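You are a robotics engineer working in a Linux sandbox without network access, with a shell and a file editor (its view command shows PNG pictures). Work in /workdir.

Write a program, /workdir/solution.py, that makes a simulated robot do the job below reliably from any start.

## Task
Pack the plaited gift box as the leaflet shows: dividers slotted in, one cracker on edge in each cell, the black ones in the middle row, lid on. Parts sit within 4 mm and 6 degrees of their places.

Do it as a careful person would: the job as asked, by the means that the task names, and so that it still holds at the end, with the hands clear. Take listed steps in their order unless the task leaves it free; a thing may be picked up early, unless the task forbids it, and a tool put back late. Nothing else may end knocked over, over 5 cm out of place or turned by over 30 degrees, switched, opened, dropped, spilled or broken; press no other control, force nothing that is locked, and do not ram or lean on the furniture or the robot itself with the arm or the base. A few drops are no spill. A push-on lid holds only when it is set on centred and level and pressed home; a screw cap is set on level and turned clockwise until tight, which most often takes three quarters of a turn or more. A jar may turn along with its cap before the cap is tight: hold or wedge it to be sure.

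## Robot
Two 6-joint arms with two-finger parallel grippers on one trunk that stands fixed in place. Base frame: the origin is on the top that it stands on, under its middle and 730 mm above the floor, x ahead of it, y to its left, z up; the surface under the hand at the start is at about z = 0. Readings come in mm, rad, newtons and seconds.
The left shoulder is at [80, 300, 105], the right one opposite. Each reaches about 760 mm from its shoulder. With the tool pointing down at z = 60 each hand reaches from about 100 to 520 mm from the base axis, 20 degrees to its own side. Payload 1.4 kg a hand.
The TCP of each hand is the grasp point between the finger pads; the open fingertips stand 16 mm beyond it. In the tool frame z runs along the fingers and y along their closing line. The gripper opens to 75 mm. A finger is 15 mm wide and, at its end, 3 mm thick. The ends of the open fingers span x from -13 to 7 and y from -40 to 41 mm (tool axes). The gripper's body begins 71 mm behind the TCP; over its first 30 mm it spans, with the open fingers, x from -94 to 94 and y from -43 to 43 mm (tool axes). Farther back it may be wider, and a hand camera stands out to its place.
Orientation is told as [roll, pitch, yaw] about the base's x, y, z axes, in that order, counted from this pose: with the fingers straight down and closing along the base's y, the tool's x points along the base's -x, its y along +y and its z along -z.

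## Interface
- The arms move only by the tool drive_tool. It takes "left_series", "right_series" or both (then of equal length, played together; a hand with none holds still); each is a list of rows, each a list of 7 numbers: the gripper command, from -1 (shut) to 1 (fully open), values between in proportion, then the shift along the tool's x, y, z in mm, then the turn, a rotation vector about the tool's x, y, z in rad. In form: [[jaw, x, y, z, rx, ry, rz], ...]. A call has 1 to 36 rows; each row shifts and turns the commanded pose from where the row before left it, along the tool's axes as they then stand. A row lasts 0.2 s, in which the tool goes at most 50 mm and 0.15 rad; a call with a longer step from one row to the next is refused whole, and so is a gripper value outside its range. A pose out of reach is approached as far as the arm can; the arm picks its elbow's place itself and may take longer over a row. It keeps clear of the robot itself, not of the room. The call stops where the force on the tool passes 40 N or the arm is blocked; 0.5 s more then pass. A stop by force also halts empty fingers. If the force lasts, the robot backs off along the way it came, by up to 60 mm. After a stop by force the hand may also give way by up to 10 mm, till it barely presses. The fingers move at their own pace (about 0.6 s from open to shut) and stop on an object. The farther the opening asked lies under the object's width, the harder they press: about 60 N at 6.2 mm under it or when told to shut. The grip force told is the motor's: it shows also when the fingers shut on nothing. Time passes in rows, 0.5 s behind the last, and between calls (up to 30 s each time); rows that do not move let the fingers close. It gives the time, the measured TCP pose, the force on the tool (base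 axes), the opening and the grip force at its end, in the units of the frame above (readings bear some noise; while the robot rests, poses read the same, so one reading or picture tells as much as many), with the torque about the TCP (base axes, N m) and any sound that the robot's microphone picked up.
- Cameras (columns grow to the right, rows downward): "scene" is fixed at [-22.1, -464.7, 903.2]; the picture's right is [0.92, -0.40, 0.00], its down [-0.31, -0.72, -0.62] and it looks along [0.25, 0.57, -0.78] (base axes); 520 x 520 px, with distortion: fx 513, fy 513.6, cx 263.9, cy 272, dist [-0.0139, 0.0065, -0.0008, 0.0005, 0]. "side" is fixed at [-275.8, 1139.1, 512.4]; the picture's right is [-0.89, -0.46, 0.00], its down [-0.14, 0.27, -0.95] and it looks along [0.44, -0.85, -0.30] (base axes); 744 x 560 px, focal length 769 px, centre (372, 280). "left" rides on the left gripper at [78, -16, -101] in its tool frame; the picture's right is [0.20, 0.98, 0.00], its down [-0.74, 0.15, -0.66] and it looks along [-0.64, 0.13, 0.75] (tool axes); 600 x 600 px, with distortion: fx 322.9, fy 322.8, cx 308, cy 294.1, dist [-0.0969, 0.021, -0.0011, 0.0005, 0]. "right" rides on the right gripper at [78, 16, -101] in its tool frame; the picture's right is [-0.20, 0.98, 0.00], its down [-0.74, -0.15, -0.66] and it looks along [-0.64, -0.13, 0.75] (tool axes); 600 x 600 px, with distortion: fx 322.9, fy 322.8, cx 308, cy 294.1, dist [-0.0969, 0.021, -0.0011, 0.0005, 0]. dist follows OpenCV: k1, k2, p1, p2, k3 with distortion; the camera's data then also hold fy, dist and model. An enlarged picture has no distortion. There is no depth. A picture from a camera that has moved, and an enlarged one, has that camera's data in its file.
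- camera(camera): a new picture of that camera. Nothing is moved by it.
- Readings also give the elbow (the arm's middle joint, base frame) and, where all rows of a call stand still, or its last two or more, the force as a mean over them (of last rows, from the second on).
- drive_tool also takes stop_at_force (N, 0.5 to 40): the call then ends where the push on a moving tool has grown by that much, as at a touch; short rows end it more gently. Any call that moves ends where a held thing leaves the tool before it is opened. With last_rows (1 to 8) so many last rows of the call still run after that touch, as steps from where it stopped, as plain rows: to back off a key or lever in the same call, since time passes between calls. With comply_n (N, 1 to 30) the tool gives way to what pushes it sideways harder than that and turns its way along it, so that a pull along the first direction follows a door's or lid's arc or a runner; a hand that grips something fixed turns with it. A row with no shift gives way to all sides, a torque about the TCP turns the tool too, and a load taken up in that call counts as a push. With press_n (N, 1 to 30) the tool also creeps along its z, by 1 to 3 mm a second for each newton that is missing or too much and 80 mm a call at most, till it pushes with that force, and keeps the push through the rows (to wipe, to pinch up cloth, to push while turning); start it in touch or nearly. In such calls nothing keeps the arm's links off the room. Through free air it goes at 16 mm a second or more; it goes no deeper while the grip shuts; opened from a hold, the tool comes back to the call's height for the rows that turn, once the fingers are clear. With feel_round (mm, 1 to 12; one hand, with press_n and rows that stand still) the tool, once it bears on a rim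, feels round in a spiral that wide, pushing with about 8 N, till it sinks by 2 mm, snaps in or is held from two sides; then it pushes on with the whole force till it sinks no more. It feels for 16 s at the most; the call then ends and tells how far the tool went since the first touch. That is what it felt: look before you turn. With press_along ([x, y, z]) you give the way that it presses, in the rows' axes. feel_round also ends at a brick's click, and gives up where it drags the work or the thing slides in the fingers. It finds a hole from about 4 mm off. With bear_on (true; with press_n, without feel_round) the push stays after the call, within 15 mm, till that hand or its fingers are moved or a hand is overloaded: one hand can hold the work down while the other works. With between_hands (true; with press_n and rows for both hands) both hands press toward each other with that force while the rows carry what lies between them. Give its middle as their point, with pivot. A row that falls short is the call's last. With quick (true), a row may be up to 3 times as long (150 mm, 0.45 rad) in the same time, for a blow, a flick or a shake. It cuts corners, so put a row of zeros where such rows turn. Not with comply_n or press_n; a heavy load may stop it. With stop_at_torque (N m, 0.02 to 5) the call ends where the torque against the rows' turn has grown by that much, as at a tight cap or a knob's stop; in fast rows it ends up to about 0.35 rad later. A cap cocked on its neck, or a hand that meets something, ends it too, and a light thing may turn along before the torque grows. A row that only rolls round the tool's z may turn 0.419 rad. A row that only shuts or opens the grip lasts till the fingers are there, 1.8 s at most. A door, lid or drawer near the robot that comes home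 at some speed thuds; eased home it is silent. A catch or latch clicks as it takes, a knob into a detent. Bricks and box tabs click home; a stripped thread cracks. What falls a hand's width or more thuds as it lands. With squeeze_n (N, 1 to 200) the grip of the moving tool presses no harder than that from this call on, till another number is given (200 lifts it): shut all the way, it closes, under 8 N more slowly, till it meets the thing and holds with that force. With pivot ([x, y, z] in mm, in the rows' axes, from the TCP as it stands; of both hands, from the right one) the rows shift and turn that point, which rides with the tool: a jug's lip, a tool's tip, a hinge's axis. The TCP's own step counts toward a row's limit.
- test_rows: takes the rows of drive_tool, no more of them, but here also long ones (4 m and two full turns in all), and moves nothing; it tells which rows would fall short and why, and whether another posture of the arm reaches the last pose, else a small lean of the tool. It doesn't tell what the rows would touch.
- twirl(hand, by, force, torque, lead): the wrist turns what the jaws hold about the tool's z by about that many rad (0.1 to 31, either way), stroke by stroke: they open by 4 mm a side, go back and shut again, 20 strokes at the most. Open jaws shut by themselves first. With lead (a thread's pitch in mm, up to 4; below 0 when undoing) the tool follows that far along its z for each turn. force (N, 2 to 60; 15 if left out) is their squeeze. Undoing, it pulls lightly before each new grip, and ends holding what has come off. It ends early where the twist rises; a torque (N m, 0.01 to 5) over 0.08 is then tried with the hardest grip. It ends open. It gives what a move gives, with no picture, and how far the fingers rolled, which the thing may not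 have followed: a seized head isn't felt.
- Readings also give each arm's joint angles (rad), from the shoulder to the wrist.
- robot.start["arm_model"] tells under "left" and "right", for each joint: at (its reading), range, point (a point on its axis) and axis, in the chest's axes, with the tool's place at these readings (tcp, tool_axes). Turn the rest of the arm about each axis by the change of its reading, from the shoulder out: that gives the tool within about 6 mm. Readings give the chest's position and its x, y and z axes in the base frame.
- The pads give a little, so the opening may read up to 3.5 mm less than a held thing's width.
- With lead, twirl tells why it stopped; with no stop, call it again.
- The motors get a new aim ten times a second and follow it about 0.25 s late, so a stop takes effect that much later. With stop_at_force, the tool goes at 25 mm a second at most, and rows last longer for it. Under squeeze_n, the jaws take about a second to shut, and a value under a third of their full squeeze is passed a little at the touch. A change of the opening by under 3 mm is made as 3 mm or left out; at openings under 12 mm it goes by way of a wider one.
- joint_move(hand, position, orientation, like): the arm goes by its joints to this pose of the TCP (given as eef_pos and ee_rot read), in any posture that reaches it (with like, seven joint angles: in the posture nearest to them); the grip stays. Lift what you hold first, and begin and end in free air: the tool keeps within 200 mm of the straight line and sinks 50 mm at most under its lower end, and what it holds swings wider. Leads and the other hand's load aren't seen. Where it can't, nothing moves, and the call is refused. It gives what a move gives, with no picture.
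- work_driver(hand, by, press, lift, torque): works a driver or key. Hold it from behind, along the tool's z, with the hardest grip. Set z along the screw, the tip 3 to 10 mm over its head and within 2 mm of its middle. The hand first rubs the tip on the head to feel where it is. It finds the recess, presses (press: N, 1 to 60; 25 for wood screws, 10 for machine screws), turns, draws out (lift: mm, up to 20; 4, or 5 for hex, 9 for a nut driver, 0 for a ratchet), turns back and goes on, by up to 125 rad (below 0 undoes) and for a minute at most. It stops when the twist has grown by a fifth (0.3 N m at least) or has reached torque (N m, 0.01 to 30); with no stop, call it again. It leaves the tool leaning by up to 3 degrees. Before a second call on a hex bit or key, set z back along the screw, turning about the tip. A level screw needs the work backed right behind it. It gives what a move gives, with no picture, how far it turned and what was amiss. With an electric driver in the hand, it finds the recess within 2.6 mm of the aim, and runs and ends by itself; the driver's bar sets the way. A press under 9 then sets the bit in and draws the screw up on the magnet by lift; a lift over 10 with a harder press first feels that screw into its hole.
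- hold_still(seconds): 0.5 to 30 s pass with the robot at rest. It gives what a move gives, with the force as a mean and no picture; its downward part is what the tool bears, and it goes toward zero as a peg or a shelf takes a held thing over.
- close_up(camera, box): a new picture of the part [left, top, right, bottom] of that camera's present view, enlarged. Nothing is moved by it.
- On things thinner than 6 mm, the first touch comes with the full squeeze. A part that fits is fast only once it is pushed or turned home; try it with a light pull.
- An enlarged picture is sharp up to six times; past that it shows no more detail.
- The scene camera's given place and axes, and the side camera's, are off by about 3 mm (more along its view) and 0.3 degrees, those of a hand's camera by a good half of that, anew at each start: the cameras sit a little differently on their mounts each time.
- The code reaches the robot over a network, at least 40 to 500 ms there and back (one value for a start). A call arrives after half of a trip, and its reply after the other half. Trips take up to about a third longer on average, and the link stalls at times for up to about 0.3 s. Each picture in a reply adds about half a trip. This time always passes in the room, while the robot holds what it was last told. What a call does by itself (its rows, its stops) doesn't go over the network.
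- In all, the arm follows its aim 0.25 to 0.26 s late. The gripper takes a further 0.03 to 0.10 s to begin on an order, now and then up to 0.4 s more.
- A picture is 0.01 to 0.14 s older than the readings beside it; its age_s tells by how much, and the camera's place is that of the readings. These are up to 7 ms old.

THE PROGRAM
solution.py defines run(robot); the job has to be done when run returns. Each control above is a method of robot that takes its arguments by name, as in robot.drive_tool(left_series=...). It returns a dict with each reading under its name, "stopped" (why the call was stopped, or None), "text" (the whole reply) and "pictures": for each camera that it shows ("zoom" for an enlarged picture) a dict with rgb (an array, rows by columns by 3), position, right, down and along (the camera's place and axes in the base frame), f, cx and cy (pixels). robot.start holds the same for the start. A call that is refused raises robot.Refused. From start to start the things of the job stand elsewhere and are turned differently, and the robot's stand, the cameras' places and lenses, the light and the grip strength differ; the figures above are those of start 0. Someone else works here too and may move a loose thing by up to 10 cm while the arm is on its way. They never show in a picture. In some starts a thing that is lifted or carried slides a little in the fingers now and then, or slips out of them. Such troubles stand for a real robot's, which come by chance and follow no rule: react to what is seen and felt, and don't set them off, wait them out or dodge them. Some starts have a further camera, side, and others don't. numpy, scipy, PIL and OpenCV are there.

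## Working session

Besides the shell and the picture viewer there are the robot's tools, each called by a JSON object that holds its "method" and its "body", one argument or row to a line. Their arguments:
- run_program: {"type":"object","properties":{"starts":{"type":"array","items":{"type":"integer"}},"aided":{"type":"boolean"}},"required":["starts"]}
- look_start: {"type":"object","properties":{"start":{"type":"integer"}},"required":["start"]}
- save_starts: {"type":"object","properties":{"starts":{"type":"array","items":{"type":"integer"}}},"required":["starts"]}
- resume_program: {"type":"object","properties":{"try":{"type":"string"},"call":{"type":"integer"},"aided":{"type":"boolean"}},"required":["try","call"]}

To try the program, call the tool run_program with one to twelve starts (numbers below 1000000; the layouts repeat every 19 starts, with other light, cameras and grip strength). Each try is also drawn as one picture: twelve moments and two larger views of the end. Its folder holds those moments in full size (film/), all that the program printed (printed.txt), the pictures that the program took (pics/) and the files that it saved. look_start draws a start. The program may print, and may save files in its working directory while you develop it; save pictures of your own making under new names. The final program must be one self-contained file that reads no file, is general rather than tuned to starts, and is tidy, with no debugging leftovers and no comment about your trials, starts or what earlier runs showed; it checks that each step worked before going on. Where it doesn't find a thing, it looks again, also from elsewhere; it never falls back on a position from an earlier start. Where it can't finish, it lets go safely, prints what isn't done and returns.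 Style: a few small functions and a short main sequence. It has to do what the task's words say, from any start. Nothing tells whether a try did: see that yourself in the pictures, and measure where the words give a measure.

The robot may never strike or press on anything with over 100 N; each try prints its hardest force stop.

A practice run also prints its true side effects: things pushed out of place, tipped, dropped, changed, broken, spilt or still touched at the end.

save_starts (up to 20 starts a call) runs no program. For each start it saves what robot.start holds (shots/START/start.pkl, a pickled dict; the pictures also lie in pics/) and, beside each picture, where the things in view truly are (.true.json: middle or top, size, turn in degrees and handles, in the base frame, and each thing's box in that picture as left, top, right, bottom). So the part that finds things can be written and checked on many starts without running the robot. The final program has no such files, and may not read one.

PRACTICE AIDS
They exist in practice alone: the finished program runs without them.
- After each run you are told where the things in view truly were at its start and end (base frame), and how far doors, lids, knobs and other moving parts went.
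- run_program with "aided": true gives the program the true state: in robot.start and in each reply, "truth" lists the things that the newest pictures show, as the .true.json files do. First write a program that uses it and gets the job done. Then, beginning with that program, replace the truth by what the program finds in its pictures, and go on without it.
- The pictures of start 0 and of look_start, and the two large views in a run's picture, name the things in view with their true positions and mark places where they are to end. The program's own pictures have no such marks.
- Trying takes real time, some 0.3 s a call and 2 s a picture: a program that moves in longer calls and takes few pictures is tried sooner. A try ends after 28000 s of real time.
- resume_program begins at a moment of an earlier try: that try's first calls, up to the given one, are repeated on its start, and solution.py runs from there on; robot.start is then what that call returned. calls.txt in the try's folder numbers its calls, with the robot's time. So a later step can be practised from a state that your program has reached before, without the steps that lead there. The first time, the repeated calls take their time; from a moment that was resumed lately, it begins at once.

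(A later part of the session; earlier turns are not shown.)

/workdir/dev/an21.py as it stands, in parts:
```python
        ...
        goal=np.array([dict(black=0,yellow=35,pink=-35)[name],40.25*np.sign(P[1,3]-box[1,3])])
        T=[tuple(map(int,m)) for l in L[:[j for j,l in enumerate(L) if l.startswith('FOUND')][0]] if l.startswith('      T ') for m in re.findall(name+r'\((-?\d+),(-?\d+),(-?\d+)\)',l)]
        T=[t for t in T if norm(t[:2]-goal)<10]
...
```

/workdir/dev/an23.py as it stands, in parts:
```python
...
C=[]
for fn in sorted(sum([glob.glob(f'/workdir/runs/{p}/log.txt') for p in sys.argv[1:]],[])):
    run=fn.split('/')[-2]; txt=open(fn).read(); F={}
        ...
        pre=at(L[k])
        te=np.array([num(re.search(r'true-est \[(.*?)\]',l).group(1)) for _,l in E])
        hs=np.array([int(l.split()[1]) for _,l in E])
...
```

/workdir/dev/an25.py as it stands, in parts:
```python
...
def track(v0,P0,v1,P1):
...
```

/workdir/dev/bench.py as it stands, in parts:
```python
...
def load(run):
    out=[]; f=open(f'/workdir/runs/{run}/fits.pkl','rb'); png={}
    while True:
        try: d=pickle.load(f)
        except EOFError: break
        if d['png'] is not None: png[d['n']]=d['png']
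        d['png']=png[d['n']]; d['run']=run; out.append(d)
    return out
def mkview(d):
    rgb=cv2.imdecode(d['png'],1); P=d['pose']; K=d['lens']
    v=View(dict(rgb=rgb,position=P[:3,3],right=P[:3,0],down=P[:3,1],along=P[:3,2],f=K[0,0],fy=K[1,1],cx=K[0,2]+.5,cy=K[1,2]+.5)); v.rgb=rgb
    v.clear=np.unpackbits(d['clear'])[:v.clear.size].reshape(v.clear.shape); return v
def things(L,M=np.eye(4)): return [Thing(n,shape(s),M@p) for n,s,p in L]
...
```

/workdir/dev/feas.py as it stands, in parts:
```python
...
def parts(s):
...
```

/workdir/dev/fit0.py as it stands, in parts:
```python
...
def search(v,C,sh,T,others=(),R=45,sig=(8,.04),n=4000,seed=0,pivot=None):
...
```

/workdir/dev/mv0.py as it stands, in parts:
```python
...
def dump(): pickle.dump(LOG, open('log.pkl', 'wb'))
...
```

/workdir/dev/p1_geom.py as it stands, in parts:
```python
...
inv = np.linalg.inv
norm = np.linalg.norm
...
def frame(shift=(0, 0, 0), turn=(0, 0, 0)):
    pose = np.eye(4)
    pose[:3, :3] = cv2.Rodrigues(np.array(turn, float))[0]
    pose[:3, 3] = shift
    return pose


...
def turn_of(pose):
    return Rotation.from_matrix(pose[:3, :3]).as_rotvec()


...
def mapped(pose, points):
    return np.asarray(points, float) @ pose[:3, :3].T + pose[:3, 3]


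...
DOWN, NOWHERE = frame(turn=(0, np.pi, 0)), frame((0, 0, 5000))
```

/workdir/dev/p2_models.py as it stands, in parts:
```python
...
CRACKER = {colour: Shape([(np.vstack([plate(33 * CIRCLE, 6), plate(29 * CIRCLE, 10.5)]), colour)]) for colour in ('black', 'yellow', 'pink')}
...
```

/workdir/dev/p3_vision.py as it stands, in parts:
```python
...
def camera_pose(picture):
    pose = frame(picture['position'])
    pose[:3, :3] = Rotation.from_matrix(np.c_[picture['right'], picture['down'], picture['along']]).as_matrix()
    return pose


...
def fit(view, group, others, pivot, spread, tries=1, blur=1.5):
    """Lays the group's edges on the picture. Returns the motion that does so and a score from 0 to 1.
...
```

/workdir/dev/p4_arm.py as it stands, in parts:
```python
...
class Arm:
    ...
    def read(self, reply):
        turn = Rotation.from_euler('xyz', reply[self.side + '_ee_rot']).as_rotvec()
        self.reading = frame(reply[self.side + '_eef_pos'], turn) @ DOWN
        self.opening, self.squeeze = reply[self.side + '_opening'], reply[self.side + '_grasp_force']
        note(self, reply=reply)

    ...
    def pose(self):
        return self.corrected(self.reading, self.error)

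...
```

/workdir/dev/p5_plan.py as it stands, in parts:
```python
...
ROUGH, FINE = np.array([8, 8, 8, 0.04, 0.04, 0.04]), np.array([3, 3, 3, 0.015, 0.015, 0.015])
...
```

View /workdir/pics/a.png

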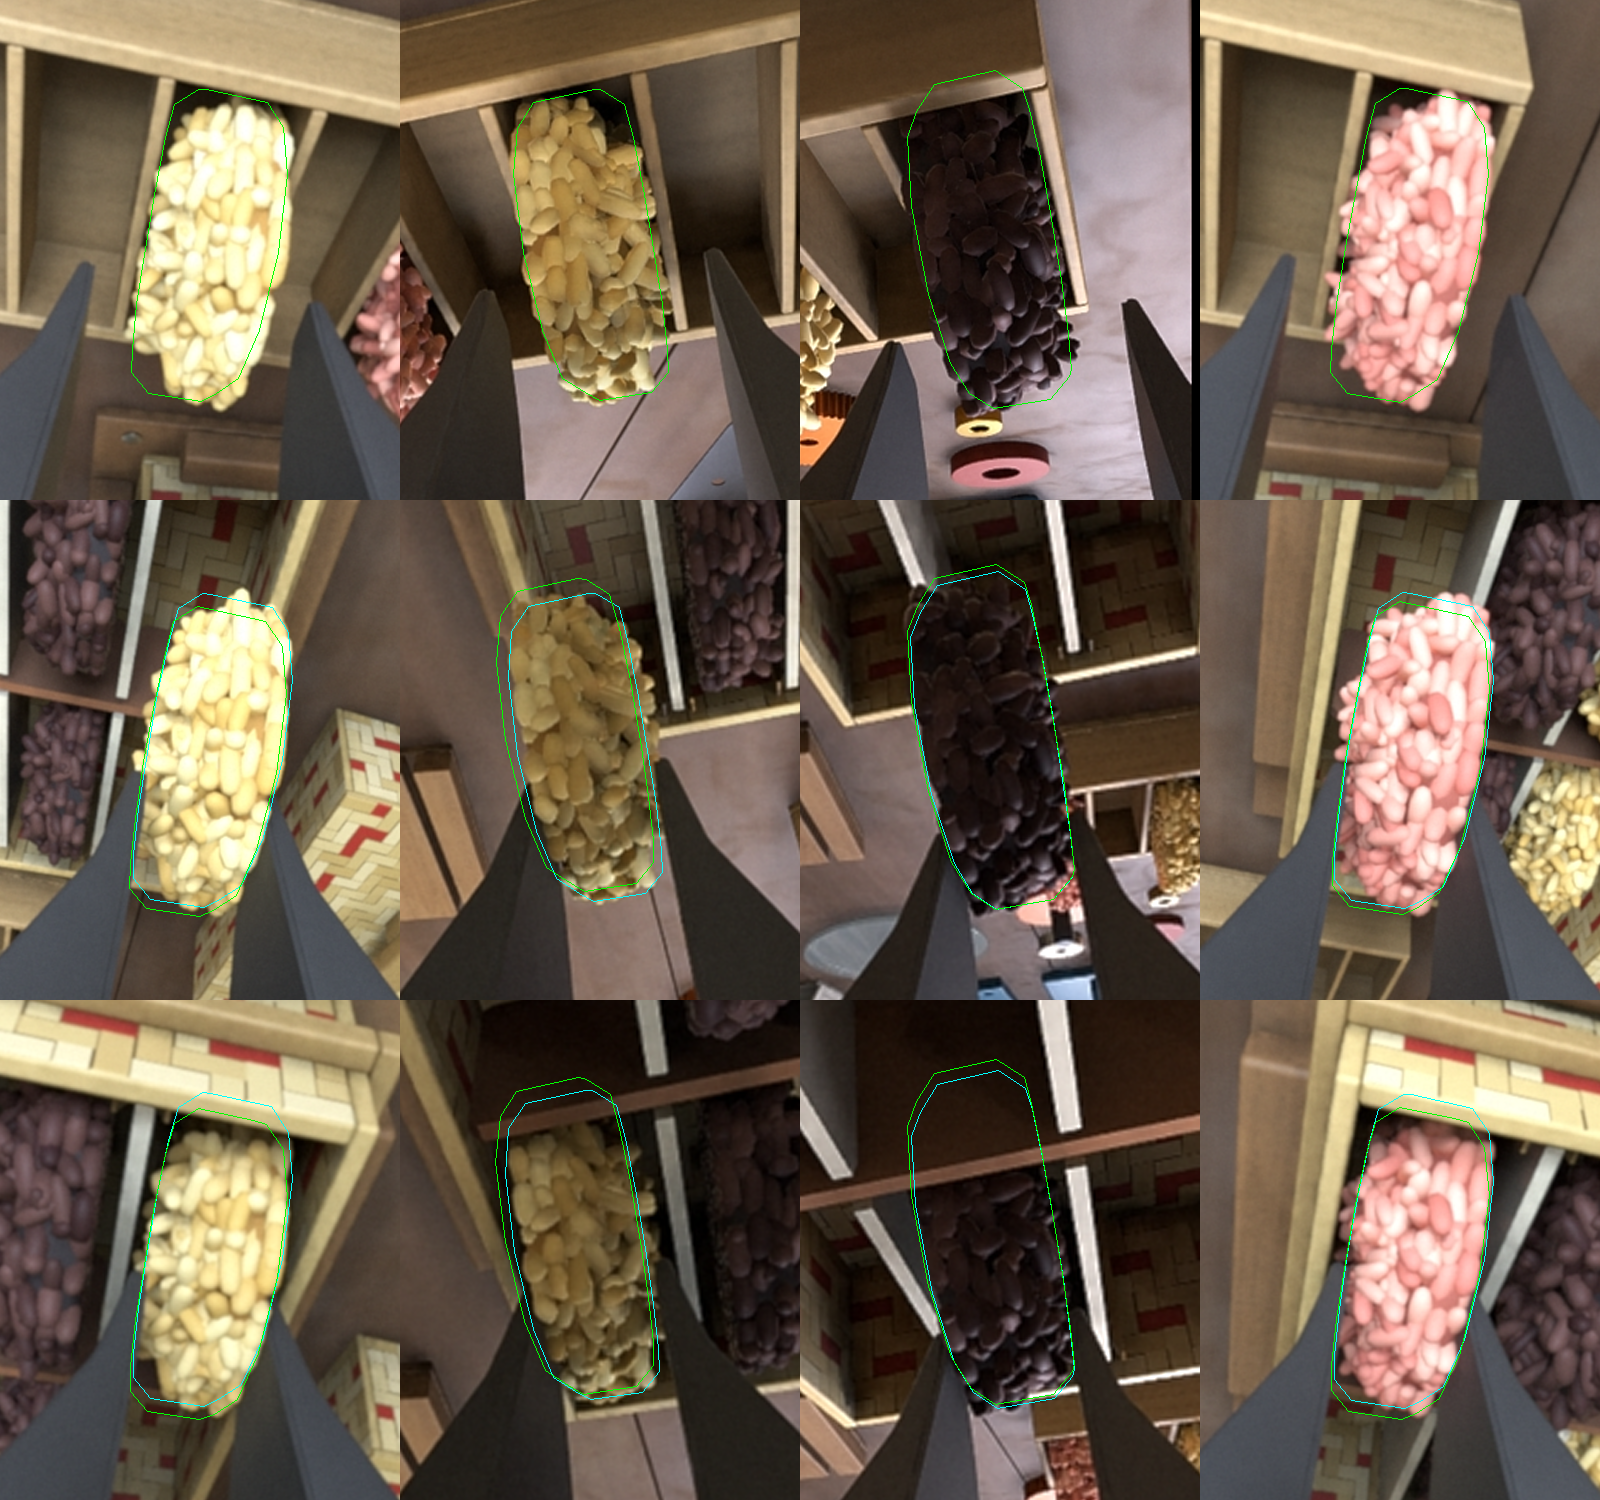

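```bash
cd /workdir/dev; grep -h '^      T ' ../runs/069_start340/log.txt ../runs/071_start402/log.txt ../runs/069_start321/log.txt | grep -o '\(box\|long\|short\)([-0-9]*,[-0-9]*,3[12])' | tr '\n' ' '; echo; cat > an28.py <<'EOF'
from bench import *
C=pickle.load(open('/tmp/track.pkl','rb')); out=[]
for r in C:
    row=[]
    for d,P,te in r['later']:
        v=mkview(d); g=things(d['group'],d['M']); o=things(d['others']); B=g[0].pose; P=d['M']@P; ys=[]
        for names,spread in((['box'],FINE*.6),(['jig'],np.array([2,2,.05,.0005,.0005,.005])),(['short'],np.array([2,.5,.05,.0005,.0005,.005]))):
            M,sc=fit(v,[t for t in g if t.name in names],o+[t for t in g if t.name not in names],B,spread,tries=3)
            ys+=[(mapped(M,P[:3,3])-P[:3,3])[1],sc]
        row.append(ys+[(P[:3,:3]@te)[1],np.sign(v.pose[1,3]-P[1,3])])
    out.append((r['run'],r['side'][0],r['name'][0],np.array(row))); print(*out[-1][:3],*out[-1][3],flush=True)
pickle.dump(out,open('/tmp/parts.pkl','wb'))
EOF
time PYTHONPATH=.:$PYTHONPATH python3 an28.py | grep '^340\|^402\|^321\|^124'
```

```text
box(0,0,32) box(0,-1,32) box(1,-1,32) long(19,-2,32) long(19,-1,32) long(18,-2,32) long(-17,-2,32) box(0,-1,32) long(-17,-2,32) long(19,-2,32) long(-17,-1,32) box(1,-1,32) long(19,0,32) long(-17,0,32) long(-16,0,32) short(1,0,32) short(1,0,32) short(2,0,32) long(18,0,32) long(-17,0,32) short(1,0,32) box(0,-1,32) long(17,0,32) short(0,0,32) box(0,0,32) long(17,1,32) long(17,0,32) long(17,1,32) box(0,0,32) box(0,-1,32) long(17,0,32) long(18,0,32) box(1,-1,32) long(-16,-2,32) long(18,0,32) long(18,0,32) long(-16,-1,32) long(18,-1,32) long(18,-1,32) long(18,-1,32) short(1,-1,32) short(2,-1,32) box(0,0,32) box(0,-1,32) box(1,-1,32) box(0,-1,32) long(18,-1,32) long(-17,-2,32) long(-17,-1,32) short(1,-2,32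) long(18,-2,32) short(1,-2,32) long(16,-1,32) long(-19,-1,32) short(-1,-2,32) short(-1,-1,32) box(-1,0,32) long(-18,0,32) long(17,0,32) box(0,0,32) short(-1,0,32) box(0,1,32) box(-1,1,32) long(16,0,32) long(-19,0,32) 
124 r b [ 0.31  0.41  0.14  0.62 -0.6   0.39  0.69 -1.  ] [-0.06  0.52  0.01  0.61 -1.19  0.43  2.4  -1.  ]
124 r b [-0.01  0.39 -0.08  0.4  -1.2   0.41  1.1  -1.  ] [-0.04  0.41 -0.26  0.33 -1.38  0.44  1.3  -1.  ]
124 r y [ 0.38  0.38 -0.01  0.75 -1.24  0.31 -0.38 -1.  ] [ 0.26  0.43  0.05  0.72 -1.2   0.4   0.61 -1.  ]
124 r y [ 0.25  0.4  -0.05  0.42 -1.65  0.35  2.   -1.  ] [ 0.12  0.38 -0.02  0.27  0.14  0.33  1.4  -1.  ]
124 l p [ 0.1   0.48  1.96  0.35 -1.46  0.17 -1.7   1.  ] [ 0.07  0.47  2.29  0.34 -1.15  0.26 -1.5   1.  ]
124 l p [ 1.21  0.64 -0.27  0.79 -0.93  0.21 -1.6   1.  ] [-0.14  0.55  0.15  0.72  0.68  0.23 -2.2   1.  ]
321 r b [ 0.05  0.6   0.03  0.69 -1.1   0.48 -2.71 -1.  ] [ 0.02  0.62  0.    0.   -1.09  0.43 -2.9  -1.  ]
321 r b [-0.03  0.47 -0.07  0.41 -1.23  0.49 -2.9  -1.  ] [ 0.05  0.49 -0.18  0.37 -1.35  0.4  -1.8  -1.  ]
321 l y [-0.01  0.52  1.84  0.32 -1.11  0.24 -1.2   1.  ] [ 0.05  0.51 -0.06  0.28 -0.77  0.07 -1.8   1.  ]
321 r y [-0.03  0.47  0.75  0.45 -0.95  0.44 -2.   -1.  ] [ 0.21  0.46  0.18  0.35 -0.5   0.36 -1.6  -1.  ]
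321 l p [-0.02  0.49  1.95  0.31 -1.03  0.25 -0.4   1.  ] [ 0.07  0.48  2.12  0.27 -0.64  0.29 -0.1   1.  ]
321 l p [ 0.65  0.67  0.44  0.65 -1.49  0.22 -1.    1.  ] [ 0.71  0.49  0.04  0.74  0.02  0.27 -1.1   1.  ]
340 r b [-0.7   0.53  0.07  0.65  0.19  0.38 -0.09 -1.  ] [ 0.08  0.55  0.    0.    1.04  0.39 -0.7  -1.  ]
340 r b [ 0.09  0.4  -0.09  0.39  0.85  0.42  0.49 -1.  ] [-0.02  0.44 -0.39  0.31  0.45  0.38  0.69 -1.  ]
340 l y [-0.04  0.44  2.53  0.39  0.29  0.22 -2.7   1.  ] [ 0.11  0.45 -0.16  0.27  0.5   0.17 -2.8   1.  ]
340 r y [ 0.08  0.4  -0.3   0.39  0.65  0.38  0.42 -1.  ] [-0.17  0.43 -0.46  0.29  1.17  0.3   0.59 -1.  ]
340 l p [-0.16  0.42  2.38  0.3   0.18  0.35 -1.9   1.  ] [-0.04  0.42  1.7   0.26  0.41  0.34 -2.4   1.  ]
340 l p [-0.52  0.59 -0.49  0.69  0.04  0.17 -2.69  1.  ] [-0.09  0.48  0.33  0.67 -0.06  0.27 -1.01  1.  ]
402 l b [-0.02  0.46  1.7   0.35 -0.39  0.21 -1.5   1.  ] [ 0.05  0.49  1.88  0.28 -0.22  0.15 -1.3   1.  ]
402 r b [ 0.    0.43  0.53  0.43 -0.05  0.47 -0.9  -1.  ] [-0.03  0.48  0.07  0.38 -1.31  0.42 -0.5  -1.  ]
402 r y [-0.36  0.49  0.23  0.82 -0.06  0.41 -2.89 -1.  ] [-0.1   0.59  0.09  0.83  0.02  0.45 -3.   -1.  ]
402 r y [-0.08  0.43  0.48  0.4   0.12  0.42 -2.9  -1.  ] [-0.    0.45 -0.05  0.39 -0.1   0.36 -2.   -1.  ]
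402 l p [-0.02  0.48  1.2   0.3  -1.23  0.37 -0.72  1.  ] [ 0.01  0.45  1.75  0.27 -0.1   0.39 -1.5   1.  ]
402 r p [-0.01  0.43 -0.22  0.41 -0.32  0.51 -0.3  -1.  ] [-0.14  0.42 -0.03  0.38  0.37  0.19 -1.2  -1.  ]
real	2m2.757s
user	3m56.369s
sys	0m0.439s
```

```bash
cd /workdir; awk '/^== yellow/{c++} c==1' runs/069_start340/log.txt | grep -v 'fing\|fit 1[0-9][0-9] stand\|^OPEN\|sum \[0. 0. 0.\]' | cut -c1-220 | tail -75
```

```text
   fit 151 box            sc 0.07 n 1075 d [-0.5 -7.  -3.6] [0.8 0.8 2.4]
   fit 151 box            sc 0.07 n 1146 d [-4.4 10.8  4.2] [-0.6  1.9 -0.6]
   fit 151 box            sc 0.13 n 1148 d [-12.1  -2.    2.5] [-0.1  1.8 -0.8]
   fit 151 box            sc 0.12 n 1085 d [6.1 2.  0.4] [-1.4 -1.1  0. ]
   fit 151 box            sc 0.07 n 964 d [2.9 9.7 6. ] [-0.3 -0.6 -0.3]
   fit 151 box            sc 0.08 n 1216 d [-10.5  -3.6 -13.5] [ 1.   1.1 -1.2]
   fit 151 box            sc 0.10 n 1343 d [-1.  14.7 27.3] [-0.8 -4.5 -0.1]
   fit 151 box            sc 0.10 n 1779 d [-2.4  3.  16.2] [-0.4 -5.8  0.1]
   fit 151 box            sc 0.05 n 1851 d [-5.7  5.5  8.8] [ 0.   2.7 -0.2]
   fit 151 box            sc 0.10 n 2017 d [ -7.1  -5.2 -10.7] [ 2.3  2.  -1. ]
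   fit 151 box            sc 0.09 n 1631 d [ 0.   7.4 -5.4] [ 4.1 -0.3 -0. ]
   fit 151 box            sc 0.12 n 1124 d [1.3 4.  5.2] [-0.8 -1.3  2. ]
   fit 151 box            sc 0.17 n 1280 d [-5.5  9.7 11.6] [ 2.2  2.1 -1.8]
   fit 151 box            sc 0.11 n 886 d [14.4  6.8 -3.5] [ 3.5 -4.  -0.7]
   fit 151 box            sc 0.10 n 893 d [ 5.1 -3.1 -6.2] [ 1.4 -0.  -0.6]
   fit 151 box            sc 0.11 n 1090 d [-7.5  1.7  3.7] [-0.8  0.7 -0.8]
   fit 152 box            sc 0.34 n 1640 d [ 4.1 -0.4  0.4] [ 0.2  1.  -0.1]
  l t588 n3 sum [-4.6  1.8 13.2] at [322.9  60.9 149.2] F [-0.7, 1.9, -0.4] op 22.9 3.8  
   fit 153 box            sc 0.35 n 1485 d [-0.4 -0.7 -0.1] [ 0.   0.1 -0.1]
ERR 72 [-1.6  2.4  1.7  0.5  0.2  0.2] true-est [ 3.1 -0.1  1.3] y0 t90
  l t590 n2 sum [ 0.6 -2.   8.9] at [322.8  60.  142.2] F [0.4, 0.5, 0.2] op 22.9 4.5  
   fit 154 box            sc 0.35 n 1451 d [-0.6 -0.5  0.1] [ 0.1 -0.1 -0. ]
ERR 65 [-0.2  1.6  1.2 -0.1 -0.1  0.4] true-est [ 2.7 -0.4  0.8] y0 t90
  l t592 n2 sum [ 1.5 -1.5  7.1] at [321.1  60.6 130.9] F [0.8, -0.6, 1.4] op 22.9 4.6  
   fit 155 box            sc 0.37 n 1487 d [0.5 0.9 0.1] [-0.2  0.1  0.1]
ERR 59 [-0.3 -1.1 -4.7 -0.4  0.6  0. ] true-est [2.8 0.3 0.7] y0 t89
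  l t593 n1 sum [0.1 0.9 0.3] at [320.8  60.  130.6] F [0.7, -0.8, 0.1] op 22.9 4.3  
   fit 156 box            sc 0.37 n 1476 d [0.5 0.2 0.1] [-0.   0.1  0. ]
ERR 54 [ 0.1 -1.1  0.6 -0.1  0.2 -0.3] true-est [2.4 0.4 0.4] y0 t90
  l t594 n1 sum [1.3 1.1 4.4] at [321.2  59.6 126.4] F [-0.5, 0.7, 0.0] op 22.9 4.4  
   fit 157 box            sc 0.37 n 1459 d [ 0.2  0.5 -0.2] [0.  0.  0.1]
ERR 50 [ 0.8 -0.4  0.6  0.3 -0.2 -0.3] true-est [2.7 0.7 1.4] y0 t90
  l t596 n1 sum [1.8 0.6 4.2] at [322.   59.9 124.3] F [0.1, -1.0, 0.0] op 22.9 4.7  
   fit 158 box            sc 0.37 n 1465 d [ 0.2 -0.2 -0.2] [0.  0.  0.1]
ERR 46 [ 0.7  0.4  2.7  0.2 -0.4  0.1] true-est [ 2.8 -0.1  0.3] y0 t90
  l t597 n2 sum [ 2.1 -0.2  6.4] at [321.1  59.8 118.4] F [-1.1, 1.3, -1.0] op 22.9 4.6  
   fit 159 box            sc 0.38 n 1393 d [-1.9 -0.9  1.2] [ 0.1 -0.5 -0. ]
ERR 42 [ 0.6  0.4 -0.4 -0.4 -0.3 -0.1] true-est [ 2.9 -0.2  1.4] y0 t90
  l t598 n1 sum [ 1.2 -0.6  3.4] at [321.5  59.9 113.6] F [0.9, -0.1, -0.1] op 22.9 3.7  
   fit 160 box            sc 0.38 n 1352 d [ 0.1 -0.5 -0.1] [-0.   0.1 -0.1]
ERR 38 [-0.1  0.3 -0.1 -0.3 -0.1  0.1] true-est [ 2.6 -0.   2.1] y0 t90
  l t600 n1 sum [ 0.8 -0.4  3.8] at [319.8  60.9 106.1] F [0.3, -0.2, 0.1] op 22.9 3.7  
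   fit 161 box            sc 0.38 n 1380 d [-0.7 -0.1 -0.1] [ 0.1 -0.3  0. ]
ERR 34 [-1.1 -1.5 -3.8 -0.5  0.3 -0. ] true-est [ 2.6 -0.3  1.8] y0 t90
  l t601 n1 sum [-0.2  1.2  3.3] at [321.5  59.8 104. ] F [0.8, -0.2, -0.1] op 22.9 3.9  
   fit 162 box            sc 0.37 n 1316 d [-0.1  0.1 -0.1] [-0.1  0.  -0.1]
ERR 27 [ 0.4  0.2  1.  -0.2 -0.  -0. ] true-est [3.1 0.1 2. ] y0 t90
  l t603 n2 sum [ 2.3 -0.2  7.7] at [322.   60.9  96.1] F [1.3, -0.4, 0.9] op 22.9 4.2  
   fit 163 box            sc 0.38 n 1382 d [ 0.1 -0.1  0. ] [ 0.1 -0.   0. ]
ERR 20 [-0.7  0.3 -0.1  0.   0.1  0.1] true-est [ 3.2 -0.   1.1] y0 t91
  l t604 n2 sum [ 0.8 -0.2  5.9] at [321.7  60.1  90.7] F [0.4, -0.8, 0.2] op 22.9 4.0  
   fit 164 box            sc 0.38 n 1360 d [-0.2 -0.4 -0.2] [-0.1 -0.   0. ]
ERR 14 [-0.1  0.4  0.7  0.3 -0.1  0. ] true-est [ 2.6 -0.2  1.3] y0 t91
  l t606 n2 sum [ 1.4 -0.2  6.6] at [322.8  59.9  87.6] F [0.1, 0.0, 0.1] op 22.9 4.5  
   fit 165 box            sc 0.38 n 1360 d [ 0.4  0.1 -0.2] [ 0.   0.1 -0. ]
ERR 8 [ 0.7  1.4  4.1  0.6 -0.4  0.1] true-est [ 2.8 -0.1  0.9] y0 t91
  l t607 n2 sum [ 2.7 -1.   8.7] at [321.   61.4  79.1] F [0.1, 0.3, 0.3] op 22.9 4.9  
   fit 166 box            sc 0.37 n 1339 d [-0.   0.4 -0.3] [-0.1  0.1  0.1]
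ERR 3 [-1.  -0.3  0.5  0.1  0.2 -0.2] true-est [ 3.5 -0.4  1.5] y0 t91
  l t609 n1 sum [0.2 0.4 4.6] at [321.8  59.8  75.1] F [0.1, 0.2, 1.3] op 22.9 4.8  
      T yellow(36,37,44)y-90 t91
   fit 167 box            sc 0.38 n 1279 d [ 0.2 -0.6 -0.1] [ 0.   0.1 -0.1]
ERR -1 [-0.3  0.5  0.3  0.3  0.2 -0.2] true-est [ 2.8 -0.2  1.7] y0 t91
  l t612 n5 sum [ -7.   -0.4 -29.2] at [322.1  59.9  98.4] F [-0.6, 1.4, -0.6] op 26.7 0.0  
  l t616 n17 sum [-31.2 -15.  -70.5] at [287.6  39.7 167.7] F [-0.5, 1.7, -0.4] op 26.7 0.1  
      T short(2,0,32)y0 t0 yellow(37,37,43)y-90 t90 black(3,-41,44)y-91 t90
   fit 168 box            sc 0.32 n 2639 d [0.9 1.6 2.6] [1.2 0.3 0.3]
   fit 169 box            sc 0.35 n 1578 d [-1.3  0.7 -1. ] [-0.3 -0.4 -0.2]
  l t625 n26 sum [  4.7 -82.6   1.1] at [231.7  48.  138.7] F [0.2, 1.5, 0.0] op 75.0 0.0  
   fit 170 box            sc 0.36 n 2495 d [ 1.9 -3.8  1.7] [-0.5  0.9  0.3]
   fit 171 box            sc 0.39 n 1395 d [-1.1  0.4 -1.6] [ 0.  -0.6 -0.2]
  l t635 n27 sum [ 54.4 116.5  14.4] at [310.8 146.5 139.4] F [-0.3, 0.4, 0.8] op 75.0 0.1  
   fit 172 box            sc 0.32 n 2802 d [3.1 2.6 1.6] [ 0.  -0.8 -0.4]
   fit 173 box            sc 0.36 n 1441 d [ 0.6 -0.4 -0.2] [ 0.   0.  -0.1]
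FOUND yellow h[169, 171, 173] in box at [35.9 38.7 43.2] z-row [  0.   0. 100.] true-est [ 0.7  0.1 -0.2] y0 t90 | ye0.27 ye-0.10 ye-0.11 bo0.25
```

```bash
cd /workdir/dev; cat > an29.py <<'EOF'
from bench import *
import re,glob,collections
num=lambda s:np.array([float(x) for x in s.split()])
C=[]
for fn in sorted(sum([glob.glob(f'/workdir/runs/{p}/log.txt') for p in sys.argv[1:]],[])):
    run=fn.split('/')[-2]; txt=open(fn).read(); F={}
    for d in load(run): d['png']=None; F.setdefault(d['n'],d)
    for s in txt.split('\n== ')[1:]:
        L=s.split('\n'); name,side=L[0].split()[:2]
        if 'TROUBLE' in s.split('FOUND')[0].split('AFTER')[0]: continue
        E=[(i,l) for i,l in enumerate(L) if l.startswith('ERR') and 'true-est' in l]; g=[j for j,l in enumerate(L) if l.startswith('GRIP')]
        if len(E)<8 or not g or name=='lid': continue
        last=lambda i:F[int([l for l in L[:i] if l.startswith('   fit')][-1].split()[1])]
        d0=last(g[0])
        if d0['group'][0][0] not in('stand','block'): continue
        d=[F[int(l.split()[1])] for l in L[:E[-1][0]] if l.startswith('   fit') and l.split()[2]=='box'][-1]; box=d['group'][0][2]
        P=[p for nm,_,p in d['others'] if nm==name and norm(p[:2,3]-box[:2,3])<90]
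        if len(P)!=1: continue
        P=P[0]; te=np.array([num(re.search(r'true-est \[(.*?)\]',l).group(1)) for _,l in E])[-6:].mean(0); te=P[:3,:3]@te
        src=num(L[0].split('[')[2].split(']')[0]); P0=min((p for nm,_,p in d0['group'] if nm==name),key=lambda p:norm(p[:3,3]-src))
        rec=dict(run=run[-3:],name=name,side=side[0],te=te,cam=np.sign(d['pose'][1,3]-P[1,3]),cell=np.sign(P[1,3]-box[1,3]),cam0=np.sign(d0['pose'][1,3]-P0[1,3]),src=np.sign(src[1]-box[1,3]),box=box[:2,3])
        f=[l for l in L if l.startswith('FOUND')]
        if f and name in CRACKER:
            est=num(f[0].split(' at [')[1].split(']')[0]); i=L.index(f[0])
            T=[np.array(m,int) for l in L[:i] if l.startswith('      T ') for m in re.findall(name+r'\((-?\d+),(-?\d+),(-?\d+)\)',l)]; T=[t for t in T if norm(t[:2]-est[:2])<10]
            pre=txt[:txt.index(f[0])]; B=np.array(re.findall(r' box\((-?\d+),(-?\d+),',pre)[-1],int)
            if T: rec['cellerr']=T[-1][:2]-B-est[:2]; rec['true']=T[-1][:2]-B-(dict(black=0,yellow=35,pink=-35)[name],40.25*rec['cell'])
        C.append(rec)
pickle.dump(C,open('/tmp/base.pkl','wb'))
EOF
PYTHONPATH=.:$PYTHONPATH python3 an29.py '069*' '070*' '071*'; cat > an30.py <<'EOF'
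import pickle,numpy as np,collections
np.set_printoptions(precision=2,suppress=True,linewidth=200)
C=pickle.load(open('/tmp/base.pkl','rb')); K=[c for c in C if 'cellerr' in c]
A=np.array([(c['te'][1],c['cellerr'][1],c['true'][1],c['te'][0],c['cellerr'][0],c['true'][0]) for c in K]); print(len(A),A.mean(0),A.std(0)); print(np.corrcoef(A.T))
for key in(lambda c:(c['side'],c['cam']),lambda c:(c['cam'],c['cell']),lambda c:(c['cam'],c['cam0']),lambda c:(c['cam'],c['src']),lambda c:(c['name'],c['src'])):
    G=collections.defaultdict(list)
    for c,a in zip(K,A): G[tuple(int(x) if not isinstance(x,str) else x for x in key(c))].append(a)
    for k in sorted(G): print(k,len(G[k]),np.mean(G[k],0),np.std(G[k],0))
    print()
G=collections.defaultdict(list)
for c in C: G[c['run']].append(c)
for k in G: print(k,int(G[k][0]['box'][1]),' '.join('%s%s%s%s %+.1f%s|'%(c['side'],c['name'][0].upper(),'+-'[int(c['cam0']<0)],'+-'[int(c['cam']<0)],c['te'][1],'/%+.1f'%c['cellerr'][1] if 'cellerr' in c else '') for c in G[k]))
EOF
python3 an30.py
```

```text
128 [-0.4  -0.27 -0.3   0.01 -0.32  0.06] [1.19 1.07 1.41 0.62 1.09 1.1 ]
[[1.   0.12 0.83 0.1  0.1  0.04]
 [0.12 1.   0.25 0.09 0.09 0.1 ]
 [0.83 0.25 1.   0.13 0.11 0.14]
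 [0.1  0.09 0.13 1.   0.28 0.49]
 [0.1  0.09 0.11 0.28 1.   0.29]
 [0.04 0.1  0.14 0.49 0.29 1.  ]]
('l', 1) 40 [-0.95 -0.51 -0.79 -0.17 -0.62  0.15] [1.07 1.06 1.2  0.48 0.68 0.88]
('r', -1) 81 [-0.1  -0.13 -0.01  0.08 -0.26  0.02] [1.13 1.04 1.45 0.68 1.2  1.2 ]
('r', 1) 7 [-0.77 -0.43 -0.96  0.17  0.6   0.  ] [1.26 1.06 1.1  0.38 1.09 0.93]

(-1, -1) 53 [ 0.09 -0.13  0.34  0.14  0.05  0.04] [1.   1.02 1.28 0.67 1.12 1.12]
(-1, 1) 28 [-0.46 -0.14 -0.68 -0.04 -0.84  0.  ] [1.26 1.09 1.52 0.7  1.12 1.34]
(1, -1) 11 [-1.56 -0.29 -1.2   0.41 -0.29  0.27] [0.42 1.11 0.99 0.36 0.65 0.75]
(1, 1) 36 [-0.73 -0.57 -0.69 -0.28 -0.48  0.08] [1.17 1.04 1.21 0.38 0.92 0.92]

(-1, -1) 57 [-0.19 -0.15 -0.1   0.19 -0.62  0.21] [1.19 1.14 1.5  0.72 1.11 1.18]
(-1, 1) 24 [ 0.12 -0.07  0.21 -0.19  0.61 -0.42] [0.93 0.77 1.31 0.5  0.94 1.11]
(1, -1) 5 [-0.32 -0.04 -0.65 -0.24  1.12  0.6 ] [1.17 0.4  1.02 0.25 0.89 1.02]
(1, 1) 42 [-0.99 -0.56 -0.83 -0.11 -0.62  0.07] [1.07 1.1  1.2  0.5  0.66 0.86]

(-1, -1) 55 [ 0.08 -0.11  0.32  0.14  0.03  0.04] [0.98 1.01 1.26 0.65 1.11 1.11]
(-1, 1) 26 [-0.48 -0.16 -0.71 -0.06 -0.85  0.  ] [1.3  1.11 1.57 0.72 1.16 1.36]
(1, -1) 9 [-1.61 -0.26 -1.19  0.38 -0.29  0.33] [0.43 1.15 1.07 0.38 0.5  0.67]
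(1, 1) 38 [-0.76 -0.56 -0.72 -0.24 -0.47  0.08] [1.15 1.03 1.19 0.42 0.94 0.93]

('black', -1) 22 [-0.06 -0.51  0.43  0.13 -0.04  0.27] [0.98 0.95 0.98 0.59 1.11 1.05]
('black', 1) 21 [-0.65 -0.93 -0.82 -0.14 -0.32  0.14] [1.22 0.62 1.71 0.46 0.82 0.77]
('pink', -1) 22 [-0.31  0.1   0.07  0.47  0.16  0.18] [1.21 1.06 1.36 0.51 0.82 0.89]
('pink', 1) 22 [-0.54 -0.2  -0.7  -0.03 -0.44 -0.23] [1.34 0.95 1.13 0.62 0.85 1.24]
('yellow', -1) 20 [-0.09  0.02 -0.2  -0.09 -0.19 -0.25] [1.07 0.97 1.56 0.66 1.17 1.18]
('yellow', 1) 21 [-0.76 -0.07 -0.63 -0.33 -1.13  0.24] [1.07 1.35 1.17 0.57 1.25 1.23]

124 -34 lL++ -0.7| lL++ -0.8| lS+- +0.3| rB-- +2.0/-0.9| rB-- +1.4/-1.1| rY-- +1.0/-1.0| rY-- +1.6/+0.7| lP++ -1.3/+1.4| lP++ -2.1/-0.7|
320 -23 lL++ -0.6| lL++ -0.4| lS+- -0.5| rB-- +0.4/-0.7| rB+- +0.5/-1.9| lY++ -0.3/+0.3| rY+- +0.5/-1.9| lP++ +1.5/+0.7| rP+- +1.3/-0.9|
321 20 lL++ -1.8| lL++ -1.4| lS+- -0.5| rB-- -2.6/-1.5| rB-- -2.2/-1.5| lY++ -1.5/-2.4| rY-- -1.8/-0.9| lP++ -0.1/-0.9| lP++ -1.5/+0.6|
322 -40 lL++ -1.6| lL++ -1.3| lS+- -0.2| rB-- -1.0/-2.0| rB-- -0.7/-1.1| lY++ -1.1/+1.7| rY-- +0.5/+0.8| rP-- -0.2/-0.5| lP++ -1.5/+0.4|
325 -95 lL++ -1.6| lL++ -1.2| lS+- -0.1| lB++ -1.7/-0.7| rB+- +0.2/+0.6| rY-- -1.9/-0.8| rY+- -0.1/-0.3| lP++ -1.6/-0.6| rP+- +1.5/+0.1|
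326 -83 lL++ -2.0| lL++ -1.7| lS+- +0.2| lB++ -1.2/-1.8| rB-- -0.0/-1.6| rY-- -0.2/-1.7| rY+- -0.9/-0.7| lP++ -1.3/-0.9| rP-- -1.3/-0.6|
327 17 lL++ -0.5| lL++ -0.8| lS+- -0.7| rB-- -2.6/-1.1| rB+- +1.7/+0.2| lY++ -0.9/-2.9| rY+- +0.6/+0.0| lP++ -0.3/-0.8| rP-- -0.4/+1.6|
332 -86 lL++ -0.8| lL++ -2.0| lS+- -0.2| lB++ -1.4/-1.6| rB+- -0.6/-0.8| rY-- -1.3/+1.1| rY+- -1.5/-0.5| rP-- -1.5/-0.4| rP+- -0.3/-0.4|
340 20 lL++ -3.2| lL++ -2.4| lS+- -0.0| rB-- -0.8/-1.0| rB-- +0.5/-0.6| lY++ -3.0/-0.7| rY-- +0.5/+0.1| lP++ -2.8/-1.2| lP++ -1.1/+1.1|
341 -32 lL++ -1.8| lL++ -1.6| lS+- -0.1| rB-- -1.7/-0.1| rB-- -0.8/+1.3| lY++ -1.3/+0.8| rY-- +0.3/+0.3| rP-- -0.1/+0.9| lP++ -1.1/-1.3|
400 -28 lL++ -0.9| lL++ -0.5| lS+- -0.1| lB++ -0.1/-1.3| rB-- -0.6/-1.2| rY-- -0.1/+0.7| lP++ -0.9/+0.6| lP++ -1.2/-1.0|
401 -80 lL++ -0.0| lL++ +0.3| lS+- -0.2| lB++ +1.2/-0.3| rB+- +0.8/+0.0| rY-- -1.1/+0.1| lP++ +1.9/+0.5| rP+- +0.9/+1.4|
402 -75 lL++ -1.5| lL++ -1.9| lS+- -0.2| lB++ -1.6/-0.7| rB-- -0.5/+0.9| rY-- -3.0/+0.4| rY+- -2.3/+0.1| lP++ -1.3/-0.3| rP-- -0.9/+0.4|
403 21 lL++ -0.9| lL++ -0.5| lS+- -0.0| rB-- +0.1/-0.8| rB+- -0.1/+0.8| lY++ -0.2/-2.2| rP-- +1.8/-0.6| rP-- +1.9/+2.3|
404 -80 lL++ -1.8| lL++ -1.7| lS+- +0.1| rB-- -0.4/-1.0| rB-- +0.0/-1.0| rY-- -0.3/+0.8| rY-- +0.3/+1.0| rP-- -0.2/+1.3| rP-- +0.9/+0.8|
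405 -369 rL-+ -0.5| rL-+ -0.4| rS-+ +0.0| rB-+ +0.5/+0.6| rB++ -1.2/-1.6| rY-+ +0.9/-0.5| rY++ -1.9/+0.8| rP-+ +0.5/+0.2| rP++ -2.4/-2.3|
406 -82 lL++ -0.9| lL++ -1.1| lS+- -0.1| lB++ -1.7/-0.2| rB+- -0.4/+0.2| rY-- -0.5/+1.3| rY+- +0.0/+0.3| lP++ -1.6/-0.5| rP+- +1.4/-0.2|
407 -31 lL++ -0.3| lL++ -0.7| lS+- -0.5| lB-+ -1.7/-0.4| rB-- -1.5/-0.6| lY++ -0.5/-0.5| rY-- +1.0/-2.8| lP-+ -1.8/-0.1| rP-- -0.6/-1.4|
408 -74 lL++ -2.1| lL++ -0.6| lS+- -0.1| lB++ -0.9/-1.1| rB+- -0.8/+0.8| rY-- +0.1/+0.7| rY+- -0.2/+0.5| rP-- +1.2/+1.3| rP+- -0.2/+0.7|
409 -34 lL++ -1.2| lL++ -1.3| lS+- +0.2| rB-- +1.8/-1.6| rY-- -0.1/+1.1| rY-- -0.0/+0.5| lP++ -2.4/+0.5| lP++ -1.3/+1.0|
410 -35 lL++ +0.9| lL++ +1.1| lS+- -0.2| rB-- +0.8/-1.7| rB-- +0.4/-1.2| rY-- +0.7/+1.7| rY-- +1.7/+1.2| lP++ +1.0/-2.0| rP-- +0.7/-0.4|
411 -89 lL++ -1.4| lL++ -0.4| lS+- +0.1| lB++ +0.7/-1.3| rB+- +0.6/-0.2| rY-- -1.6/+1.3| rY+- +0.1/+0.4| lP++ +0.0/-1.8| rP++ -1.8/-0.2|
```

```bash
cd /workdir; for r in 069_start340 071_start410 071_start402; do echo $r; awk '/^== /{c++} c<=3' runs/$r/log.txt | grep '^==\|^ERR\|^GRIP' | sed 's/\[[^]]*\] true/true/' | awk '/^ERR/{printf "%s:%s ", $2, substr($0,index($0,"[")); next} {print ""; print}' | sed 's/ y-\?[0-9]* t[0-9]*//g'; done; sed -n 1,40p dev/p3_vision.py | sed -n 1,36p
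```

```text
069_start340

== long left True [ 0.2  0.  -1. ] 23 [442.8 204.6   5. ] [0. 0. 1.]

GRIP [ 0.1  0.2 -1.2 -0.3 -0.3 -0. ] mount [-1.4  4.6 -0.6] 16
77:[ 1.5  0.4 -2.2] 70:[ 0.7  0.2 -1.4] 64:[ 1.4  0.3 -1.9] 59:[ 1.5 -0.  -2.4] 55:[ 2.   0.6 -1.9] 51:[ 2.1  0.7 -1.8] 47:[ 1.9  0.4 -1.8] 43:[2.8 0.3 0. ] 39:[ 1.7  0.3 -0.5] 32:[ 1.9  0.4 -0.5] 25:[ 1.8  0.2 -0.7] 18:[ 4.1 -0.  -0.5] 12:[ 3.2  0.3 -0.4] 5:[ 4.3 -0.  -0.6] -2:[ 4.2 -0.2 -1.3] 
== long left True [ 0.2  0.  -1. ] 23 [480.5 199.3   5. ] [0. 0. 1.]

GRIP [ 0.2  0.8 -1.9 -0.3 -0.5 -0. ] mount [-1.4  4.6 -0.5] 34
77:[0.  0.2 1.3] 70:[0.7 1.1 0. ] 64:[ 0.3  0.5 -0. ] 59:[1.  0.7 0.1] 55:[0.7 0.3 0.1] 51:[ 1.2 -0.  -0.1] 47:[ 1.   0.6 -0.3] 43:[ 0.8  0.7 -0. ] 39:[ 0.9 -0.1 -0.3] 32:[ 1.9 -0.5  1.1] 25:[ 1.9 -0.5 -0.1] 18:[ 3.2 -0.8 -0.3] 12:[ 2.6 -0.6 -0.1] 5:[ 1.9 -0.5 -0. ] -2:[ 3.  -0.1 -0.3] 
== short left True [ 0.2  0.  -1. ] 23 [405.2 209.9   5. ] [0. 0. 1.]

GRIP [-0.2 -0.2  0.5  0.2 -0.1  0.1] mount [-1.5  4.7 -0.2] 52
76:[-0.3  0.   0.1] 69:[ 0.8  0.1 -0.1] 63:[-0.4  0.7 -0.3] 58:[0.3 0.1 0.5] 54:[0.2 0.2 0.1] 50:[1.2 0.1 0.5] 46:[0.6 0.6 0.1] 42:[-0.5 -0.3  0.7] 38:[-0.1 -0.3  0. ] 31:[ 0.   0.4 -0.4] 25:[2.5 0.1 0.8] 18:[ 1.6 -0.1  0.3] 11:[ 2.  -0.4 -0.1] 5:[ 1.7 -0.2  0.4] -2:[ 2.   0.  -0.1] 071_start410

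== long left True [ 0.2  0.  -1. ] 23 [447.6 205.3   5. ] [0. 0. 1.]

GRIP [-0.8 -0.1 -2.4 -0.4  0.  -0. ] mount [ 1.7 -0.4  0.9] 16
77:[ 0.1  0.7 -0.4] 70:[0.3 0.7 0.1] 64:[ 0.1  0.  -0.5] 59:[ 0.5 -0.3  0.2] 55:[ 0.   0.2 -0.3] 51:[0.1 0.5 0.2] 47:[ 0.5 -0.1 -0.2] 43:[0.3 0.1 0.2] 39:[ 0.1 -0.4  0.7] 32:[ 0.4 -0.4  0.6] 25:[ 0.3 -0.2 -0. ] 18:[ 0.5 -0.2  0.2] 12:[-2.4  0.7 -0.1] 5:[-2.   0.7 -0.8] -2:[-2.4  0.4 -0.6] 
== long left True [ 0.2  0.  -1. ] 23 [485.1 199.    5. ] [0. 0. 1.]

GRIP [-1.5 -0.2 -0.7 -0.1  0.1 -0. ] mount [ 1.3 -0.5  0.9] 34
77:[ 0.5 -0.1  0.9] 70:[-0.3 -0.2  1.2] 64:[0.2 0.1 1.2] 59:[-0.3 -0.2  1.2] 55:[ 0.  -0.   1.4] 51:[0.2 0.5 0.9] 47:[0.5 0.4 0.9] 43:[ 0.4 -0.1  1.4] 39:[-0.2  0.3  1.1] 32:[-0.1  0.6  1.4] 25:[0.2 0.7 0.9] 18:[0.9 0.7 0.9] 12:[-2.4  0.1  0.3] 5:[-2.6  0.5 -0.3] -2:[-2.5  0.6 -0.6] 
== short left True [ 0.2  0.  -1. ] 23 [410.1 211.7   5. ] [0. 0. 1.]

GRIP [-0.1 -0.4 -0.6 -0.2 -0.  -0. ] mount [0.8 0.1 0.7] 52
76:[-0.9 -0.5  0.7] 69:[-1.1 -0.5 -0.2] 63:[-1.4 -0.7 -0. ] 58:[-1.5 -0.6  0.4] 54:[-0.8  0.3  1. ] 50:[-1.1  0.4  0.8] 46:[-0.4 -0.3  0.7] 42:[-0.8 -0.4  0.9] 38:[-0.5 -0.1  0.5] 31:[-0.6 -0.2  1.1] 25:[-1.6  0.2 -0.1] 18:[-0.8 -0.4  0.2] 11:[-0.8 -0.5  0.3] 5:[-1.5  0.   0.5] -2:[-1.6 -0.2  0.1] 071_start402

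== long left True [ 0.2  0.  -1. ] 23 [455.8  80.9   5. ] [0. 0. 1.]

GRIP [ 0.2  0.  -1.5 -0.1  0.1 -0. ] mount [-1.6  0.7  0.8] 16
77:[ 0.5 -0.1 -1.4] 70:[ 1.2 -0.4 -1.6] 64:[ 0.8  0.  -0.5] 59:[ 1.3 -0.3 -0.8] 55:[ 1.   0.4 -1.1] 51:[ 1.3  0.4 -1.2] 47:[ 0.5  0.6 -0.9] 43:[ 0.6  0.6 -0.7] 39:[ 0.2  0.7 -0.2] 32:[ 0.8  0.3 -0.8] 25:[ 1.2  0.5 -0.8] 18:[ 1.1  0.2 -0.7] 12:[ 1.5 -0.5  0.1] 5:[ 2.2 -0.   0. ] -2:[ 2.1 -0.6 -0.5] 
== long left True [ 0.3  0.  -0.9] 23 [495.7  71.9   5. ] [0. 0. 1.]

GRIP [-0.4  0.3 -1.3 -0.4 -0.3  0.2] mount [-1.7  0.8  1. ] 36
77:[-0.   0.3 -0.2] 70:[ 1.1  0.3 -1.2] 64:[ 1.   0.7 -0.7] 59:[ 1.3  0.9 -0.5] 55:[ 1.3  0.1 -1. ] 51:[ 1.3  0.9 -0.7] 47:[ 1.4  0.3 -1. ] 43:[ 1.3  0.3 -0.6] 39:[ 1.4  0.3 -1.2] 32:[ 1.2  0.2 -0.7] 25:[ 1.1  0.1 -1.1] 18:[ 1.9 -0.1 -0.5] 12:[ 2.3 -0.3 -0.4] 5:[ 2.4 -0.  -0.7] -2:[ 2.5 -0.2 -0.4] 
== short left True [ 0.2  0.  -1. ] 23 [420.4  82.2   5. ] [0. 0. 1.]

GRIP [ 0.2  0.5 -1.5 -0.1  0.1 -0. ] mount [-1.9  0.8  1.2] 54
76:[-0.8 -0.9 -0.3] 69:[ 0.6  0.1 -0.8] 63:[ 0.1 -0.1 -0.8] 58:[ 0.  -0.5 -1. ] 54:[-0.4 -0.1 -0.6] 50:[-0.3 -0.4 -0.3] 46:[ 0.2 -0.6 -0. ] 42:[-0.1 -0.7 -0.5] 38:[-0.7 -0.6 -1.2] 31:[ 0.1 -0.1 -1.4] 25:[ 2.4 -0.1  0.1] 18:[ 1.9 -0.5  0.1] 11:[ 1.8 -0.3 -0.6] 5:[ 1.8 -0.1 -0.6] -2:[ 2.1 -0.3 -0.3] # ---------------------------------------------------------------- seeing

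def camera_pose(picture):
    pose = frame(picture['position'])
    pose[:3, :3] = Rotation.from_matrix(np.c_[picture['right'], picture['down'], picture['along']]).as_matrix()
    return pose


class View:
    """A picture in the colours of COLOUR, its camera, and a mask of what the robot hides."""

    def __init__(self, picture):
        self.pose = camera_pose(picture)
        self.lens = np.array([[picture['f'], 0, picture['cx'] - 0.5],
                              [0, picture.get('fy', picture['f']), picture['cy'] - 0.5], [0, 0, 1]])
        logs = np.log(cv2.GaussianBlur(picture['rgb'].astype(np.float32), (0, 0), 0.7) + 6)
        self.colours = logs @ MIX
        self.clear = np.ones(logs.shape[:2], np.uint8)

    def pixels(self, points):
        seen = (points - self.pose[:3, 3]) @ (self.pose[:3, :3] @ self.lens.T)
        return seen[..., :2] / np.maximum(seen[..., 2:], 1.0)

    def rays(self, pixels):
        return np.c_[pixels, np.ones(len(pixels))] @ inv(self.lens).T @ self.pose[:3, :3].T

    def hide(self, solids):
        for corners in solids:
            if mapped(inv(self.pose), corners)[:, 2].max() > 0:
                cv2.fillConvexPoly(self.clear, cv2.convexHull(self.pixels(corners).clip(-9e3, 9e3).astype(np.int32)), 0)

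    def shows(self, pixels):
        return pick(self.clear, pixels, cv2.INTER_NEAREST, cv2.BORDER_CONSTANT) > 0


def pick(image, pixels, blend=cv2.INTER_LINEAR, border=cv2.BORDER_REPLICATE):
```

```bash
cd /workdir; sed -n 20,32p runs/072_start431/calls.txt | cut -c1-300; ls runs/072_start431/pics | head; cat > dev/an31.py <<'EOF'
from bench import *
import glob
for s in sorted(glob.glob('/workdir/shots/*/start.pkl'))[:12]:
    st=pickle.load(open(s,'rb')); out=[]
    for side in('left','right'):
        turn=Rotation.from_euler('xyz',st[side+'_ee_rot']).as_rotvec(); m=inv(frame(st[side+'_eef_pos'],turn)@DOWN)@camera_pose(st['pictures'][side]); out+=[m[:3,3],np.degrees(turn_of(m))]
    print(s.split('/')[-2],*out)
EOF
cd dev; PYTHONPATH=.:$PYTHONPATH python3 an31.py
```

```text
20 76.4 s drive_tool
21 76.5 s close_up
22 77.8 s drive_tool
23 77.9 s close_up
24 79.2 s drive_tool
25 79.3 s close_up
26 80.8 s drive_tool
27 82.4 s drive_tool
28 84.7 s drive_tool
29 84.8 s close_up
30 85.9 s close_up
31 88.1 s drive_tool
32 88.2 s close_up
000_left.json
000_left.png
000_right.json
000_right.png
000_scene.json
000_scene.png
000_side.json
000_side.png
007_zoom.json
007_zoom.png
0 [  79.31  -16.01 -101.23] [-34.39 -27.93  74.79] [  76.38   15.21 -101.15] [-29.56 -36.16  96.93]
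1 [  77.85  -17.05 -100.85] [-34.43 -27.9   74.64] [  76.92   16.81 -101.08] [-29.54 -36.13  96.81]
10 [  78.78  -15.83 -101.  ] [-34.37 -28.01  74.59] [  77.07   15.31 -100.96] [-29.47 -36.27  96.81]
11 [  76.82  -15.11 -101.06] [-34.27 -28.05  74.66] [  78.64   15.68 -101.26] [-29.54 -36.34  96.83]
12 [  78.52  -15.21 -100.84] [-34.39 -27.96  74.66] [  77.53   14.86 -100.82] [-29.58 -36.22  96.77]
13 [  76.44  -16.53 -101.06] [-34.4  -27.95  74.6 ] [  78.18   16.63 -100.99] [-29.59 -36.27  96.8 ]
14 [  76.63  -17.31 -101.19] [-34.37 -27.97  74.72] [  78.23   17.27 -101.13] [-29.43 -36.28  96.87]
15 [  77.62  -15.01 -101.14] [-34.4  -27.87  74.63] [  78.4    15.15 -101.02] [-29.55 -36.25  96.68]
16 [  77.56  -17.45 -100.89] [-34.29 -28.05  74.67] [  77.73   17.4  -100.9 ] [-29.46 -36.33  96.8 ]
17 [  76.86  -15.46 -100.98] [-34.42 -28.    74.79] [  78.7    15.95 -101.01] [-29.52 -36.3   96.83]
18 [  76.22  -16.61 -101.25] [-34.38 -28.01  74.7 ] [  78.38   16.95 -100.95] [-29.5  -36.44  96.73]
2 [  77.02  -15.31 -101.1 ] [-34.32 -27.88  74.66] [  78.37   15.31 -101.12] [-29.46 -36.21  96.74]
```

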